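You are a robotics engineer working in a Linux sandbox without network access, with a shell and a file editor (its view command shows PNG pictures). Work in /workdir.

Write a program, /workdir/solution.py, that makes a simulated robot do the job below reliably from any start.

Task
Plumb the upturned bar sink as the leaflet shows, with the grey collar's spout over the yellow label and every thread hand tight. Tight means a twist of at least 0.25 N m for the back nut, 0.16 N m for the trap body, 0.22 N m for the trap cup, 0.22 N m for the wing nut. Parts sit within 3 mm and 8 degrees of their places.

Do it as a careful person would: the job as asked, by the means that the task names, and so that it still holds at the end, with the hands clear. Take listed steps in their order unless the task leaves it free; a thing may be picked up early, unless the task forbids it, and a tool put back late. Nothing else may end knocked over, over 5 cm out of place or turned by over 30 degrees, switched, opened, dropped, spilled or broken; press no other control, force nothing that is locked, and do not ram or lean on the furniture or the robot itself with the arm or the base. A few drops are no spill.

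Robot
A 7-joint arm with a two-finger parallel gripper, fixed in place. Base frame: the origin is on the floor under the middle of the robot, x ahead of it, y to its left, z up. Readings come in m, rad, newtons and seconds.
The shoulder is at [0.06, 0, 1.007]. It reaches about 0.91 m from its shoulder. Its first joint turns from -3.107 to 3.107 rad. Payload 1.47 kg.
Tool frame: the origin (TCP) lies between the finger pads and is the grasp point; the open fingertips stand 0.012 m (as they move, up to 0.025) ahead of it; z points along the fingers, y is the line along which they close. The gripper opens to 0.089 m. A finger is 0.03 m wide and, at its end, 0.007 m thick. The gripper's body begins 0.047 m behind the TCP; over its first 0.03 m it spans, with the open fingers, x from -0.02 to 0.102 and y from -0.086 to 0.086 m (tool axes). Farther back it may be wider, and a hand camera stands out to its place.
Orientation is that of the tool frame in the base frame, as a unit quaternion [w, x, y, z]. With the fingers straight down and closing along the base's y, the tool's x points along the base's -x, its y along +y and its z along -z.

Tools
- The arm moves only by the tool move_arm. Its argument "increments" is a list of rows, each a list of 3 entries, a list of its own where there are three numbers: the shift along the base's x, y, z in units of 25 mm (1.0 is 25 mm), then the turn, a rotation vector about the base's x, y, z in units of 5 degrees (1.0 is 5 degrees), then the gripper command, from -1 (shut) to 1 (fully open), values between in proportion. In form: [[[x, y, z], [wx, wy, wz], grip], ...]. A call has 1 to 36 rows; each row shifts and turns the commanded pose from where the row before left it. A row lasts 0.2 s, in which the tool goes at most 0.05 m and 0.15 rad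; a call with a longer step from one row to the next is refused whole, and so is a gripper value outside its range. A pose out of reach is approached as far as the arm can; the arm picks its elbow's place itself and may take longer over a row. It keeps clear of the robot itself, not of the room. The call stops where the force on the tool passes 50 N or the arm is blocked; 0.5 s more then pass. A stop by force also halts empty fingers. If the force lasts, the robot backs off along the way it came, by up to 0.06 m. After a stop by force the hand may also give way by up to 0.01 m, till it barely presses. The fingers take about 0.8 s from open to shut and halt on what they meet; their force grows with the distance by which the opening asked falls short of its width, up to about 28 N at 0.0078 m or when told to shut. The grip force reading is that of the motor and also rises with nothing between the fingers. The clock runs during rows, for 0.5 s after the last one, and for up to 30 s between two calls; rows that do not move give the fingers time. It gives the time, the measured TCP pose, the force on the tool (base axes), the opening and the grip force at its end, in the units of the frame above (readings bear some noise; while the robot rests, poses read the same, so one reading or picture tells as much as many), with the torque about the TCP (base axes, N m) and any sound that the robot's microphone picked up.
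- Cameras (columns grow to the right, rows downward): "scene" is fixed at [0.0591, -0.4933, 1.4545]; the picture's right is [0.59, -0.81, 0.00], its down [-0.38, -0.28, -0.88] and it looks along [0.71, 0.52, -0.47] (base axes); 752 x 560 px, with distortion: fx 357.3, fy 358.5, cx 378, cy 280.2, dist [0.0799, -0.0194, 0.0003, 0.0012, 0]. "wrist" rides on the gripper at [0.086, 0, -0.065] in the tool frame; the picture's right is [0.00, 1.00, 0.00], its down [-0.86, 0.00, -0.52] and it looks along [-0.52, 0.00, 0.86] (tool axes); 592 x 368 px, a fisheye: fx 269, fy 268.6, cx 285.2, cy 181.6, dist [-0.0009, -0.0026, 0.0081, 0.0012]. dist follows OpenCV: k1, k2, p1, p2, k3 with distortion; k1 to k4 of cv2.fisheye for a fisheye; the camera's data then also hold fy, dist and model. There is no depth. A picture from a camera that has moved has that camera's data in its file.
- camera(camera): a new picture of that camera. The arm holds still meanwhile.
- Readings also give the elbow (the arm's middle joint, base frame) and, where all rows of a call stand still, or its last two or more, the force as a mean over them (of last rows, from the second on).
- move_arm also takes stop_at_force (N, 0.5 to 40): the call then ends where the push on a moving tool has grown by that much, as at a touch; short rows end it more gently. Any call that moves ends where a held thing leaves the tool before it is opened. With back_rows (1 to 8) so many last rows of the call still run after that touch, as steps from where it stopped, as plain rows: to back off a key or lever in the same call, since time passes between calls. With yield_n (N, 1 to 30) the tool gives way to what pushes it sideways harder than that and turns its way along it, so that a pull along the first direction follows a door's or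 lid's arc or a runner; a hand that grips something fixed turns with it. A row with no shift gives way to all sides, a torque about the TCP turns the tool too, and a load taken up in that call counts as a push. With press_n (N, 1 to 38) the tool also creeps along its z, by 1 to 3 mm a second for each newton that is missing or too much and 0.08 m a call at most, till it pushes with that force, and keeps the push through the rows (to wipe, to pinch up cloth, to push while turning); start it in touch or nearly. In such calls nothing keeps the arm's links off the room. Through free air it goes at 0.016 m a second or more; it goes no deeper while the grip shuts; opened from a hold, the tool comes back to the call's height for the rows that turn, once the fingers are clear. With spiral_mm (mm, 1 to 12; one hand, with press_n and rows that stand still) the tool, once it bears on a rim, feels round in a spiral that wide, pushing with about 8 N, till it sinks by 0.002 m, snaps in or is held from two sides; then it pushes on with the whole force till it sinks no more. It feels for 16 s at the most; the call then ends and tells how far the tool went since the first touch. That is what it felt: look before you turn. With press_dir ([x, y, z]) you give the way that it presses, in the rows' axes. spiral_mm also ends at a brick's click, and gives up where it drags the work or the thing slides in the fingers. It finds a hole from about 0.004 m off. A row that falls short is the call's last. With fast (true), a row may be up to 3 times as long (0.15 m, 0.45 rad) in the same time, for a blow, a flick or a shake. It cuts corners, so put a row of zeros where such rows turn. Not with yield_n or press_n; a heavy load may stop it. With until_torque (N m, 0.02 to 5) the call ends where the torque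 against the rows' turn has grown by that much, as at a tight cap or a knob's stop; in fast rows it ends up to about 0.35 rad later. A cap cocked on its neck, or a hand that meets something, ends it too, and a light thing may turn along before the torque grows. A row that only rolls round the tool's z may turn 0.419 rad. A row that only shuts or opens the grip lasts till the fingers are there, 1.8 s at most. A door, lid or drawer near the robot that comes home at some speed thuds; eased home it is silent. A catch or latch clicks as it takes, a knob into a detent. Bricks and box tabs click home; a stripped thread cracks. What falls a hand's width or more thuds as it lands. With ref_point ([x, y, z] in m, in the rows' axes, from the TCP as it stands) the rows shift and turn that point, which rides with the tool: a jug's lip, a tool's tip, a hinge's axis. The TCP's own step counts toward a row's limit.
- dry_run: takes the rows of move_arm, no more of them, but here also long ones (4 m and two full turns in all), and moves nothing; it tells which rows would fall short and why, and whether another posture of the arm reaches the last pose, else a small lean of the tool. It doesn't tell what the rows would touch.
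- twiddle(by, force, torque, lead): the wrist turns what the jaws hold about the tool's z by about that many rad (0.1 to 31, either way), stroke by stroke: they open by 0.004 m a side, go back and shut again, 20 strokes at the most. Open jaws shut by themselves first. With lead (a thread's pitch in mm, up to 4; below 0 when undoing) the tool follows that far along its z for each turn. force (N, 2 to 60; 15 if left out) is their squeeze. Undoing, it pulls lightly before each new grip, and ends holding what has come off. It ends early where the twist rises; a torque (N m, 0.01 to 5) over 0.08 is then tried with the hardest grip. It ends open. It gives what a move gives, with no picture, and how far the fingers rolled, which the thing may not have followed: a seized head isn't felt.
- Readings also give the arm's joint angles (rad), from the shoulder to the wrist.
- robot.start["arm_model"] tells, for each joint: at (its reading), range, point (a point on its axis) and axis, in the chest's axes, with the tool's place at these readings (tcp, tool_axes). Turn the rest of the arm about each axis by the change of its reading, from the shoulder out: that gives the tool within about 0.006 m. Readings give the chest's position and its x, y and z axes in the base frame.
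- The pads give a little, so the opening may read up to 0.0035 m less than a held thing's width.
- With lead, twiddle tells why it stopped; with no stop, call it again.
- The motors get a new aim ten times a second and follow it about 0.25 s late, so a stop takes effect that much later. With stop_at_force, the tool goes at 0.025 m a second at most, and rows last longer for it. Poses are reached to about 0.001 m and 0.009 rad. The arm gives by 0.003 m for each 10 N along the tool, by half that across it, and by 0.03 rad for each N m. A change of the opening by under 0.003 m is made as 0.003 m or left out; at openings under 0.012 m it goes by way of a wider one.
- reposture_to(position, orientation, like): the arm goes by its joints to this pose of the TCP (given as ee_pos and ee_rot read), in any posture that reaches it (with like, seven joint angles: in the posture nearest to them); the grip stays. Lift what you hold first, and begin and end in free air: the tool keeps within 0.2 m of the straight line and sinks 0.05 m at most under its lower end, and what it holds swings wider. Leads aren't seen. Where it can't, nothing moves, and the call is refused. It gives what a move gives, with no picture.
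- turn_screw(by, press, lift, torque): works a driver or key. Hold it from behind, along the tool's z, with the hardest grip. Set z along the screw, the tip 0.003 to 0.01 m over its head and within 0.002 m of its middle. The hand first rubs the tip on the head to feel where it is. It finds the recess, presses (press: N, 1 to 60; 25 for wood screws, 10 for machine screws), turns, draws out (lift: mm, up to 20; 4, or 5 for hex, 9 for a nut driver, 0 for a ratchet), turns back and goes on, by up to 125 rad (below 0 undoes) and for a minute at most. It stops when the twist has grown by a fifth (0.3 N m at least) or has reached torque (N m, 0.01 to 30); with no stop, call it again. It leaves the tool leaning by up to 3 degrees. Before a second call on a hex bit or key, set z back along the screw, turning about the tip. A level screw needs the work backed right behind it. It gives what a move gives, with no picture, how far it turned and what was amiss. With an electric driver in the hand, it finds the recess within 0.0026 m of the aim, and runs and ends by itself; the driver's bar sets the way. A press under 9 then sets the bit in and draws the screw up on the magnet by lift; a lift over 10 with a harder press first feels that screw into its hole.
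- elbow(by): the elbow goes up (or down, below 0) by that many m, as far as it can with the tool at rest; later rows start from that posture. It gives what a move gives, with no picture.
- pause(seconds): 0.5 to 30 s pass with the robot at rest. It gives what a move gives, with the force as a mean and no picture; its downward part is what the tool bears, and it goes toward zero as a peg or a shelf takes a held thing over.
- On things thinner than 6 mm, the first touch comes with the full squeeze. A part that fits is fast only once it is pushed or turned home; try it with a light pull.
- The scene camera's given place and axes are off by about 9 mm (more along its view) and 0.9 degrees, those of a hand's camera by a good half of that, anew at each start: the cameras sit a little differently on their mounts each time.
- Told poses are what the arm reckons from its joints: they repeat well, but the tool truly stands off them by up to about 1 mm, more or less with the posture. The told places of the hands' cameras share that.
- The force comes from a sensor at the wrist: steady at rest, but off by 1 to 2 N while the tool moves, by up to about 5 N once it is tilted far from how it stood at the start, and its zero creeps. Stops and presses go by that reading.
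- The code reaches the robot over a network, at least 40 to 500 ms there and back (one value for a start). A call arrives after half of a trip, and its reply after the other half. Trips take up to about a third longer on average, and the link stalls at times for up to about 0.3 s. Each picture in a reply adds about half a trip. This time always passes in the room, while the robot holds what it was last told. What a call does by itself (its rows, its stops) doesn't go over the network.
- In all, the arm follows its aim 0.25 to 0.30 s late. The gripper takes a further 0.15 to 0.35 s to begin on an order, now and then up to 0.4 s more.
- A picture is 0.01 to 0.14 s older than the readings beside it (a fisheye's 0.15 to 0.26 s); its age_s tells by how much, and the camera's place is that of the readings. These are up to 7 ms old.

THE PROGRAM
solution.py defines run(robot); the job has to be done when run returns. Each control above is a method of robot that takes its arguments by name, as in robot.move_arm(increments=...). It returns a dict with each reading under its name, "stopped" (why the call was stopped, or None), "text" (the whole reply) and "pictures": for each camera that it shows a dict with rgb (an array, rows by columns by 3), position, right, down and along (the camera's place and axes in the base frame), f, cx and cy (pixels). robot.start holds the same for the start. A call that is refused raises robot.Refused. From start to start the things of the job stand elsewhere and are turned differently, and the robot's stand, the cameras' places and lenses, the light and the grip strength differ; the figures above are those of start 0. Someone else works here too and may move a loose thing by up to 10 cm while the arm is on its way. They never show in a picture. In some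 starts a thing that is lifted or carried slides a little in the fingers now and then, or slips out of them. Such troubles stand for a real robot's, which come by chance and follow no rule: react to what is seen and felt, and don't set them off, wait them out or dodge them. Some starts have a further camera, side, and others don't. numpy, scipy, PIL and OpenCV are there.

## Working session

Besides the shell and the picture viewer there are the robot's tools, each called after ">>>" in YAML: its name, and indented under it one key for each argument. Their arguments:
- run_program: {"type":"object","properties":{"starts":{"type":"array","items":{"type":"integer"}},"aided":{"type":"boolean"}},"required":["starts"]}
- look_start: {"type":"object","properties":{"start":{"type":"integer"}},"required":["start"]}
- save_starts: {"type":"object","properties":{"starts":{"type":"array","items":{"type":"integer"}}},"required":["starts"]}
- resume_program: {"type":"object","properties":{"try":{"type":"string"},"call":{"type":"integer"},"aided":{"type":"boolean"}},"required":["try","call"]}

Start 0 reads:
time: 0.0
ee_pos: [0.2918, 0.2866, 1.0524]
ee_rot: [0.0, -0.001, 1.0, 0.0]
wrist_force: [0.0, 0.0, 0.0]
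torque: [0.0, 0.0, 0.0]
opening: 0.089
grip_force: 0.0
joint angles: [0.873, -0.375, 0.016, 2.168, 0.005, 1.349, -2.257]
elbow: [0.0221, -0.044, 1.2989]
chest position: [0.0, 0.0001, 1.007]
chest axes: [[1.0, 0.0004, 0.0], [-0.0004, 1.0, 0.0], [0.0, 0.0, 1.0]]
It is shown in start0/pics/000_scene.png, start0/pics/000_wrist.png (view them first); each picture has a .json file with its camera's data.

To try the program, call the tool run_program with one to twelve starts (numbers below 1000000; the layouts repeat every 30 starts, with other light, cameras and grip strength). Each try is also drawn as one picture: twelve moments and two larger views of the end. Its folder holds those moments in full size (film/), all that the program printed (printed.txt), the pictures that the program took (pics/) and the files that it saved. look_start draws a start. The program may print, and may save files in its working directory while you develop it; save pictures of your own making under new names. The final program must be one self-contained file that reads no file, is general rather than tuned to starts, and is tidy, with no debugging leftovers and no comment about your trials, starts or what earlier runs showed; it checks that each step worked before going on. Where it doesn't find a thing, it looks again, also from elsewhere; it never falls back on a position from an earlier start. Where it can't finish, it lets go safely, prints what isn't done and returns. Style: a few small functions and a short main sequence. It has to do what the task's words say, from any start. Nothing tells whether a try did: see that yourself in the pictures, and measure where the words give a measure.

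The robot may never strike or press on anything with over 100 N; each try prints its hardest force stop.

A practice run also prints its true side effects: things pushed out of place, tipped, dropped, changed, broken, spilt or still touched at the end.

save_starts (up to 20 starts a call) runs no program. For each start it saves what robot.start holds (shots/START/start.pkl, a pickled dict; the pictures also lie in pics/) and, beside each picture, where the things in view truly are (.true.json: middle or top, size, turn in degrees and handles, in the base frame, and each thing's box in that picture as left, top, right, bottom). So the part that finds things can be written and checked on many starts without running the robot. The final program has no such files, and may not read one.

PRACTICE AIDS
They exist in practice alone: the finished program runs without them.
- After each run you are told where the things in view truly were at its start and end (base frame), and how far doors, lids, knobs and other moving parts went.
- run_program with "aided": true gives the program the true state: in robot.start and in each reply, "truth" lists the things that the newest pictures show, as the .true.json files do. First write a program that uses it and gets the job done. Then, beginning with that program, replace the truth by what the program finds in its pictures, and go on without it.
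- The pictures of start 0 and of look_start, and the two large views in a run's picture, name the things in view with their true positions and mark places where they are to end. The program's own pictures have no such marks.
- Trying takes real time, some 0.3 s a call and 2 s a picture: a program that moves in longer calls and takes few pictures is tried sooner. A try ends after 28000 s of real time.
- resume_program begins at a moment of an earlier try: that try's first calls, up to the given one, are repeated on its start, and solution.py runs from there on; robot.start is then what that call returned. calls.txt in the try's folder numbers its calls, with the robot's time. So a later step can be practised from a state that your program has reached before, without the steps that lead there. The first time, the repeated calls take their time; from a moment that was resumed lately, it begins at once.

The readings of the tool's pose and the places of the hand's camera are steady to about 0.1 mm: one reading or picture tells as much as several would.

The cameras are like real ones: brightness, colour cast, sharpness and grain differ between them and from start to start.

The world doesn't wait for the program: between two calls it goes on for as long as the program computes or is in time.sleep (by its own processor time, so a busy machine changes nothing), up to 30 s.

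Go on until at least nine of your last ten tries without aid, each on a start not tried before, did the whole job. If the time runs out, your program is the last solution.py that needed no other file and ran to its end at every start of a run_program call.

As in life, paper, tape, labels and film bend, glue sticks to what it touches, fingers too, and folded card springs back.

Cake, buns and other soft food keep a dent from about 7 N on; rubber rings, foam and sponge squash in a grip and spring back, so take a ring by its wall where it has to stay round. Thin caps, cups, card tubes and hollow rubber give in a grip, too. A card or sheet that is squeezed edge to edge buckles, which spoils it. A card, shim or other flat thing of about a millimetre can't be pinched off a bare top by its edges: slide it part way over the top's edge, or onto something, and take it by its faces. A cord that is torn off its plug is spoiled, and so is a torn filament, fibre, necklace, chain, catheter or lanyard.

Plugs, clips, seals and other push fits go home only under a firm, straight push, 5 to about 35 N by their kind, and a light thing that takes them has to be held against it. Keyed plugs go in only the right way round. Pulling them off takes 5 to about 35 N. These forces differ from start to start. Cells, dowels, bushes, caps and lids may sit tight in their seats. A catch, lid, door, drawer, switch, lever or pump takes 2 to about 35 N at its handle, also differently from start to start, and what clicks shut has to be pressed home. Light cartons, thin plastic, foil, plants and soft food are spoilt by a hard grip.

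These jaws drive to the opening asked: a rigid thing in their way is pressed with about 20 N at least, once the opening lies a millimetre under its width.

```bash
cd /workdir; ls -laR . | head -50; cat start0/pics/*.json
```

```text
.:
total 16
drwxr-xr-x  4 agent agent 4096 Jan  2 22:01 .
drwxr-xr-x 22 root  root  4096 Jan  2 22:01 ..
drwxr-xr-x  2 agent agent 4096 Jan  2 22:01 pics
drwxr-xr-x  3 agent agent 4096 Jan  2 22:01 start0

./pics:
total 8
drwxr-xr-x 2 agent agent 4096 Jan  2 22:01 .
drwxr-xr-x 4 agent agent 4096 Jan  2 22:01 ..

./start0:
total 12
drwxr-xr-x 3 agent agent 4096 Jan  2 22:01 .
drwxr-xr-x 4 agent agent 4096 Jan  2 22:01 ..
drwxr-xr-x 2 agent agent 4096 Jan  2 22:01 pics

./start0/pics:
total 856
drwxr-xr-x 2 agent agent   4096 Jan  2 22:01 .
drwxr-xr-x 3 agent agent   4096 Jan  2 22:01 ..
-rw-r--r-- 1 agent agent    276 Jan  1  1970 000_scene.json
-rw-r--r-- 1 agent agent 531356 Jan  1  1970 000_scene.png
-rw-r--r-- 1 agent agent    273 Jan  1  1970 000_wrist.json
-rw-r--r-- 1 agent agent 325823 Jan  1  1970 000_wrist.png
{"position": [0.0591, -0.4933, 1.4545], "right": [0.5872, -0.8094, 0.0], "down": [-0.3803, -0.2759, -0.8827], "along": [0.7145, 0.5184, -0.4699], "f": 357.3, "cx": 378.0, "cy": 280.2, "fy": 358.5, "dist": [0.0799, -0.0194, 0.0003, 0.0012, 0], "model": "radial", "age_s": 0.02}{"position": [0.2058, 0.2867, 1.1156], "right": [-0.0015, 1.0, -0.0004], "down": [0.8551, 0.0015, 0.5184], "along": [0.5184, 0.0005, -0.8551], "f": 269.0, "cx": 285.2, "cy": 181.6, "fy": 268.6, "dist": [-0.0009, -0.0026, 0.0081, 0.0012], "model": "fisheye", "age_s": 0.227}
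```

View /workdir/start0/pics/000_scene.png

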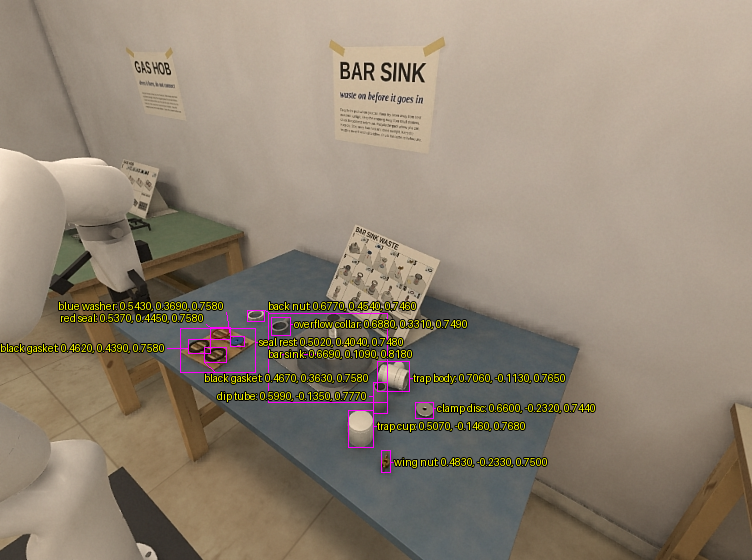

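View /workdir/start0/pics/000_wrist.png

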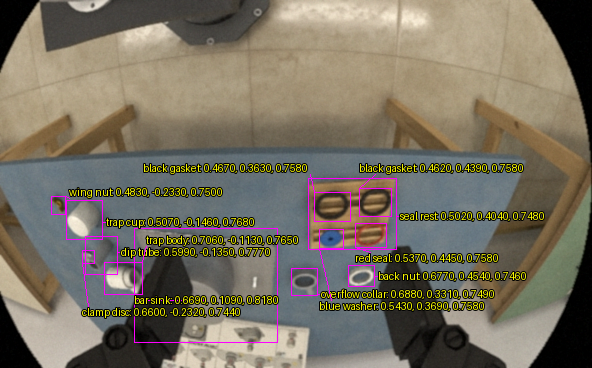

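>>> save_starts:
  starts: [0,1,2,3,4,5,6,7,8,9,10,11,12,13,14,15,16,17,18,19]

```text
shots/0: start.pkl, pics/000_scene.true.json, pics/000_wrist.true.json
shots/1: start.pkl, pics/000_scene.true.json, pics/000_wrist.true.json
shots/2: start.pkl, pics/000_scene.true.json, pics/000_wrist.true.json, pics/000_side.true.json
shots/3: start.pkl, pics/000_scene.true.json, pics/000_wrist.true.json, pics/000_side.true.json
shots/4: start.pkl, pics/000_scene.true.json, pics/000_wrist.true.json, pics/000_side.true.json
shots/5: start.pkl, pics/000_scene.true.json, pics/000_wrist.true.json, pics/000_side.true.json
shots/6: start.pkl, pics/000_scene.true.json, pics/000_wrist.true.json, pics/000_side.true.json
shots/7: start.pkl, pics/000_scene.true.json, pics/000_wrist.true.json
shots/8: start.pkl, pics/000_scene.true.json, pics/000_wrist.true.json, pics/000_side.true.json
shots/9: start.pkl, pics/000_scene.true.json, pics/000_wrist.true.json, pics/000_side.true.json
shots/10: start.pkl, pics/000_scene.true.json, pics/000_wrist.true.json, pics/000_side.true.json
shots/11: start.pkl, pics/000_scene.true.json, pics/000_wrist.true.json, pics/000_side.true.json
shots/12: start.pkl, pics/000_scene.true.json, pics/000_wrist.true.json
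shots/13: start.pkl, pics/000_scene.true.json, pics/000_wrist.true.json
shots/14: start.pkl, pics/000_scene.true.json, pics/000_wrist.true.json, pics/000_side.true.json
shots/15: start.pkl, pics/000_scene.true.json, pics/000_wrist.true.json
shots/16: start.pkl, pics/000_scene.true.json, pics/000_wrist.true.json, pics/000_side.true.json
shots/17: start.pkl, pics/000_scene.true.json, pics/000_wrist.true.json, pics/000_side.true.json
shots/18: start.pkl, pics/000_scene.true.json, pics/000_wrist.true.json, pics/000_side.true.json
shots/19: start.pkl, pics/000_scene.true.json, pics/000_wrist.true.json, pics/000_side.true.json
```

>>> look_start:
  start: 1

```text
time: 0.0
ee_pos: [0.3841, -0.0774, 1.0994]
ee_rot: [0.0, 0.0, 1.0, 0.0]
wrist_force: [0.0, 0.0, 0.0]
torque: [0.0, 0.0, 0.0]
opening: 0.0888
grip_force: 0.1
joint angles: [-0.604, -0.506, 0.271, 2.115, 0.131, 1.518, 2.768]
elbow: [-0.0131, 0.067, 1.2879]
chest position: [-0.0001, -0.0002, 1.007]
chest axes: [[1.0, 0.0004, 0.0], [-0.0004, 1.0, 0.0], [0.0, 0.0, 1.0]]
pictures: runs/002_start1/pics/000_scene.png, runs/002_start1/pics/000_wrist.png
```

```bash
cd /workdir; nproc; free -g; python3 -c "
import numpy, scipy, cv2, PIL, sys; print(sys.version, numpy.__version__, scipy.__version__, cv2.__version__, PIL.__version__)"; pip list 2>/dev/null | head -50
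```

```text
2
               total        used        free      shared  buff/cache   available
Mem:               3           0           3           0           0           3
Swap:              0           0           0
3.13.15 (main, Aug  5 2026, 12:25:43) [GCC 15.3.0] 2.3.5 1.16.1 4.12.0 12.3.0
```

```bash
cd /workdir; ls -R shots/0 shots/2 runs; cat shots/0/pics/000_scene.true.json; echo; python3 -c "
import pickle
d=pickle.load(open('shots/0/start.pkl','rb'))
for k,v in d.items():
    if k=='pictures':
        for c,p in v.items(): print(c,{a:(b if a!='rgb' else b.shape) for a,b in p.items()})
    else: print(k,v)
"
```

```text
runs:
002_start1

runs/002_start1:
pics

runs/002_start1/pics:
000_scene.json
000_scene.png
000_wrist.json
000_wrist.png

shots/0:
pics
start.pkl

shots/0/pics:
000_scene.json
000_scene.png
000_scene.true.json
000_wrist.json
000_wrist.png
000_wrist.true.json

shots/2:
pics
start.pkl

shots/2/pics:
000_scene.json
000_scene.png
000_scene.true.json
000_side.json
000_side.png
000_side.true.json
000_wrist.json
000_wrist.png
000_wrist.true.json
{"time_s": 0.0, "things": [{"name": "bar sink", "centre": [0.669, 0.109, 0.818], "size": [0.3, 0.23, 0.156], "yaw": 85.0, "tilt": 0, "foot_top_z": [0.74, 0.896], "box": [268, 313, 387, 402]}, {"name": "black gasket", "centre": [0.462, 0.439, 0.758], "size": [0.058, 0.058, 0.005], "yaw": -86.0, "tilt": 0, "foot_top_z": [0.756, 0.761], "box": [188, 339, 210, 353]}, {"name": "overflow collar", "centre": [0.688, 0.331, 0.749], "size": [0.084, 0.056, 0.018], "yaw": -160.0, "tilt": 0, "foot_top_z": [0.74, 0.758], "box": [271, 317, 290, 335]}, {"name": "black gasket", "centre": [0.467, 0.363, 0.758], "size": [0.058, 0.058, 0.005], "yaw": -86.0, "tilt": 0, "foot_top_z": [0.756, 0.761], "box": [204, 347, 226, 362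]}, {"name": "dip tube", "centre": [0.599, -0.135, 0.777], "size": [0.032, 0.032, 0.075], "yaw": 4.0, "tilt": 0, "foot_top_z": [0.74, 0.815], "box": [373, 382, 387, 413]}, {"name": "red seal", "centre": [0.537, 0.445, 0.758], "size": [0.058, 0.058, 0.004], "yaw": -86.0, "tilt": 0, "foot_top_z": [0.756, 0.76], "box": [210, 327, 230, 339]}, {"name": "blue washer", "centre": [0.543, 0.369, 0.758], "size": [0.042, 0.042, 0.004], "yaw": -86.0, "tilt": 0, "foot_top_z": [0.756, 0.76], "box": [230, 336, 244, 346]}, {"name": "clamp disc", "centre": [0.66, -0.232, 0.744], "size": [0.044, 0.044, 0.009], "yaw": -144.0, "tilt": 0, "foot_top_z": [0.74, 0.749], "box": [415, 402, 433, 418]}, {"name": "back nut", "centre": [0.677, 0.454, 0.746], "size": [0.056, 0.056, 0.012], "yaw": 168.0, "tilt": 0, "foot_top_z": [0.74, 0.752], "box": [247, 310, 264, 321]}, {"name": "trap body", "centre": [0.706, -0.113, 0.765], "size": [0.057, 0.089, 0.074], "yaw": 11.0, "tilt": 90, "foot_top_z": [0.728, 0.802], "box": [377, 361, 409, 391]}, {"name": "trap cup", "centre": [0.507, -0.146, 0.768], "size": [0.058, 0.058, 0.057], "yaw": 95.0, "tilt": 0, "foot_top_z": [0.74, 0.797], "box": [348, 410, 373, 447]}, {"name": "wing nut", "centre": [0.483, -0.233, 0.75], "size": [0.04, 0.018, 0.02], "yaw": 23.0, "tilt": 0, "foot_top_z": [0.74, 0.76], "box": [381, 450, 390, 472]}, {"name": "seal rest", "centre": [0.502, 0.404, 0.748], "size": [0.15, 0.15, 0.016], "yaw": -86.0, "tilt": 0, "foot_top_z": [0.74, 0.756], "box": [180, 328, 255, 372]}]}
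stopped None
text time: 0.0
ee_pos: [0.2918, 0.2866, 1.0524]
ee_rot: [0.0, -0.001, 1.0, 0.0]
wrist_force: [0.0, 0.0, 0.0]
torque: [0.0, 0.0, 0.0]
opening: 0.089
grip_force: 0.0
joint angles: [0.873, -0.375, 0.016, 2.168, 0.005, 1.349, -2.257]
elbow: [0.0221, -0.044, 1.2989]
chest position: [0.0, 0.0001, 1.007]
chest axes: [[1.0, 0.0004, 0.0], [-0.0004, 1.0, 0.0], [0.0, 0.0, 1.0]]
time 0.0
ee_pos [0.2918, 0.2866, 1.0524]
ee_rot [0.0, -0.001, 1.0, 0.0]
wrist_force [0.0, 0.0, 0.0]
torque [0.0, 0.0, 0.0]
opening 0.089
grip_force 0.0
joint angles [0.873, -0.375, 0.016, 2.168, 0.005, 1.349, -2.257]
elbow [0.0221, -0.044, 1.2989]
chest position [0.0, 0.0001, 1.007]
chest axes [[1.0, 0.0004, 0.0], [-0.0004, 1.0, 0.0], [0.0, 0.0, 1.0]]
scene {'position': array([ 0.0591, -0.4933,  1.4545]), 'right': array([ 0.5872, -0.8094,  0.    ]), 'down': array([-0.3803, -0.2759, -0.8827]), 'along': array([ 0.7145,  0.5184, -0.4699]), 'f': 357.3, 'cx': 378.0, 'cy': 280.2, 'fy': 358.5, 'dist': array([ 0.0799, -0.0194,  0.0003,  0.0012,  0.    ]), 'model': 'radial', 'age_s': 0.02, 'rgb': (560, 752, 3)}
wrist {'position': array([0.2058, 0.2867, 1.1156]), 'right': array([-1.5e-03,  1.0e+00, -4.0e-04]), 'down': array([0.8551, 0.0015, 0.5184]), 'along': array([ 5.184e-01,  5.000e-04, -8.551e-01]), 'f': 269.0, 'cx': 285.2, 'cy': 181.6, 'fy': 268.6, 'dist': array([-0.0009, -0.0026,  0.0081,  0.0012]), 'model': 'fisheye', 'age_s': 0.227, 'rgb': (368, 592, 3)}
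arm_model {'at': [0.87214, -0.37559, 0.01536, 2.1677, 0.00576, 1.34931, -2.25689], 'range': [[-3.05433, 3.05433], [-2.02458, 2.05949], [-3.05433, 3.05433], [-0.05236, 3.15905], [-3.05433, 3.05433], [-1.65806, 3.10669], [-3.05433, 3.05433]], 'point': [[0.06, 0.0, 0.0], [0.06, 0.0, 0.0], [-0.0091, -0.0823, 0.2726], [0.0217, -0.0444, 0.2918], [0.2436, 0.2277, 0.2923], [0.2436, 0.2277, 0.2923], [0.2918, 0.2865, 0.1953]], 'axis': [[0.0, 0.0, 1.0], [-0.7657, 0.6432, 0.0], [-0.236, -0.2809, 0.9303], [-0.7749, 0.6321, -0.0057], [0.6177, 0.7552, -0.2195], [-0.7741, 0.6331, -0.0001], [0.0002, 0.0001, -1.0]], 'slides': [False, False, False, False, False, False, False], 'tcp': [0.2918, 0.2866, 0.0455], 'tool_axes': [[-1.0, -0.0006, -0.0002], [-0.0006, 1.0, 0.0001], [0.0002, 0.0001, -1.0]]}
```

View /workdir/runs/002_start1/pics/000_scene.png

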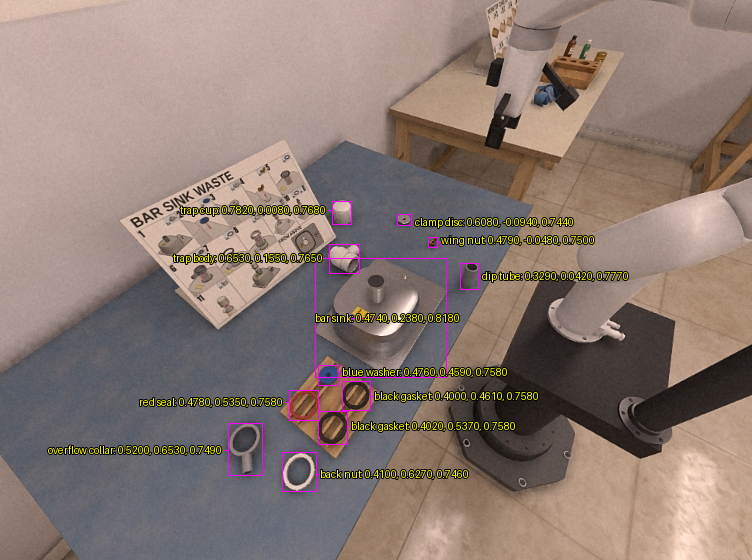

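View /workdir/runs/002_start1/pics/000_wrist.png

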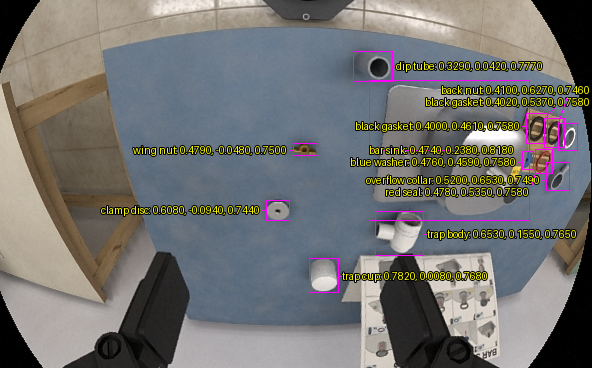

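>>> save_starts:
  starts: [20,21,22,23,24,25,26,27,28,29]

```text
shots/20: start.pkl, pics/000_scene.true.json, pics/000_wrist.true.json, pics/000_side.true.json
shots/21: start.pkl, pics/000_scene.true.json, pics/000_wrist.true.json
shots/22: start.pkl, pics/000_scene.true.json, pics/000_wrist.true.json
shots/23: start.pkl, pics/000_scene.true.json, pics/000_wrist.true.json
shots/24: start.pkl, pics/000_scene.true.json, pics/000_wrist.true.json, pics/000_side.true.json
shots/25: start.pkl, pics/000_scene.true.json, pics/000_wrist.true.json, pics/000_side.true.json
shots/26: start.pkl, pics/000_scene.true.json, pics/000_wrist.true.json, pics/000_side.true.json
shots/27: start.pkl, pics/000_scene.true.json, pics/000_wrist.true.json
shots/28: start.pkl, pics/000_scene.true.json, pics/000_wrist.true.json, pics/000_side.true.json
shots/29: start.pkl, pics/000_scene.true.json, pics/000_wrist.true.json
```

```bash
cd /workdir; mkdir -p dev; cat > dev/tab.py <<'E'
import json,glob,pickle,numpy as np
for s in range(30):
    th={}
    for f in glob.glob(f'shots/{s}/pics/*.true.json'):
        for t in json.load(open(f))['things']:
            th[(t['name'],tuple(t['centre']))]=t
    d=pickle.load(open(f'shots/{s}/start.pkl','rb'))
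    print('start',s,d['ee_pos'],d['ee_rot'],'chest',d['chest position'],'sh',d['arm_model']['point'][0],{c:(p['rgb'].shape[:2],p['model'],p['f'],np.round(p['position'],2).tolist()) for c,p in d['pictures'].items()})
    print('   ','; '.join(f"{k[0]} {t['centre']} y{t['yaw']:.0f} t{t['tilt']}" for k,t in sorted(th.items())))
E
python3 dev/tab.py
```

```text
start 0 [0.2918, 0.2866, 1.0524] [0.0, -0.001, 1.0, 0.0] chest [0.0, 0.0001, 1.007] sh [0.06, 0.0, 0.0] {'scene': ((560, 752), 'radial', 357.3, [0.06, -0.49, 1.45]), 'wrist': ((368, 592), 'fisheye', 269.0, [0.21, 0.29, 1.12])}
    back nut [0.677, 0.454, 0.746] y168 t0; bar sink [0.669, 0.109, 0.818] y85 t0; black gasket [0.462, 0.439, 0.758] y-86 t0; black gasket [0.467, 0.363, 0.758] y-86 t0; blue washer [0.543, 0.369, 0.758] y-86 t0; clamp disc [0.66, -0.232, 0.744] y-144 t0; dip tube [0.599, -0.135, 0.777] y4 t0; overflow collar [0.688, 0.331, 0.749] y-160 t0; red seal [0.537, 0.445, 0.758] y-86 t0; seal rest [0.502, 0.404, 0.748] y-86 t0; trap body [0.706, -0.113, 0.765] y11 t90; trap cup [0.507, -0.146, 0.768] y95 t0; wing nut [0.483, -0.233, 0.75] y23 t0
start 1 [0.3841, -0.0774, 1.0994] [0.0, 0.0, 1.0, 0.0] chest [-0.0001, -0.0002, 1.007] sh [0.06, 0.0, 0.0] {'scene': ((560, 752), 'radial', 321.0, [0.22, 0.64, 1.45]), 'wrist': ((368, 592), 'fisheye', 269.0, [0.3, -0.08, 1.16])}
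    back nut [0.41, 0.627, 0.746] y-99 t0; bar sink [0.474, 0.238, 0.818] y-89 t0; black gasket [0.4, 0.461, 0.758] y-91 t0; black gasket [0.402, 0.537, 0.758] y-91 t0; blue washer [0.476, 0.459, 0.758] y-91 t0; clamp disc [0.608, -0.094, 0.744] y-147 t0; dip tube [0.329, 0.042, 0.777] y-28 t0; overflow collar [0.52, 0.653, 0.749] y-38 t0; red seal [0.478, 0.535, 0.758] y-91 t0; trap body [0.653, 0.155, 0.765] y-93 t90; trap cup [0.782, 0.008, 0.768] y150 t0; wing nut [0.479, -0.048, 0.75] y82 t0Traceback (most recent call last):
  File "/workdir/dev/tab.py", line 8, in <module>
    print('start',s,d['ee_pos'],d['ee_rot'],'chest',d['chest position'],'sh',d['arm_model']['point'][0],{c:(p['rgb'].shape[:2],p['model'],p['f'],np.round(p['position'],2).tolist()) for c,p in d['pictures'].items()})
                                                                                                                               ~^^^^^^^^^
KeyError: 'model'
```

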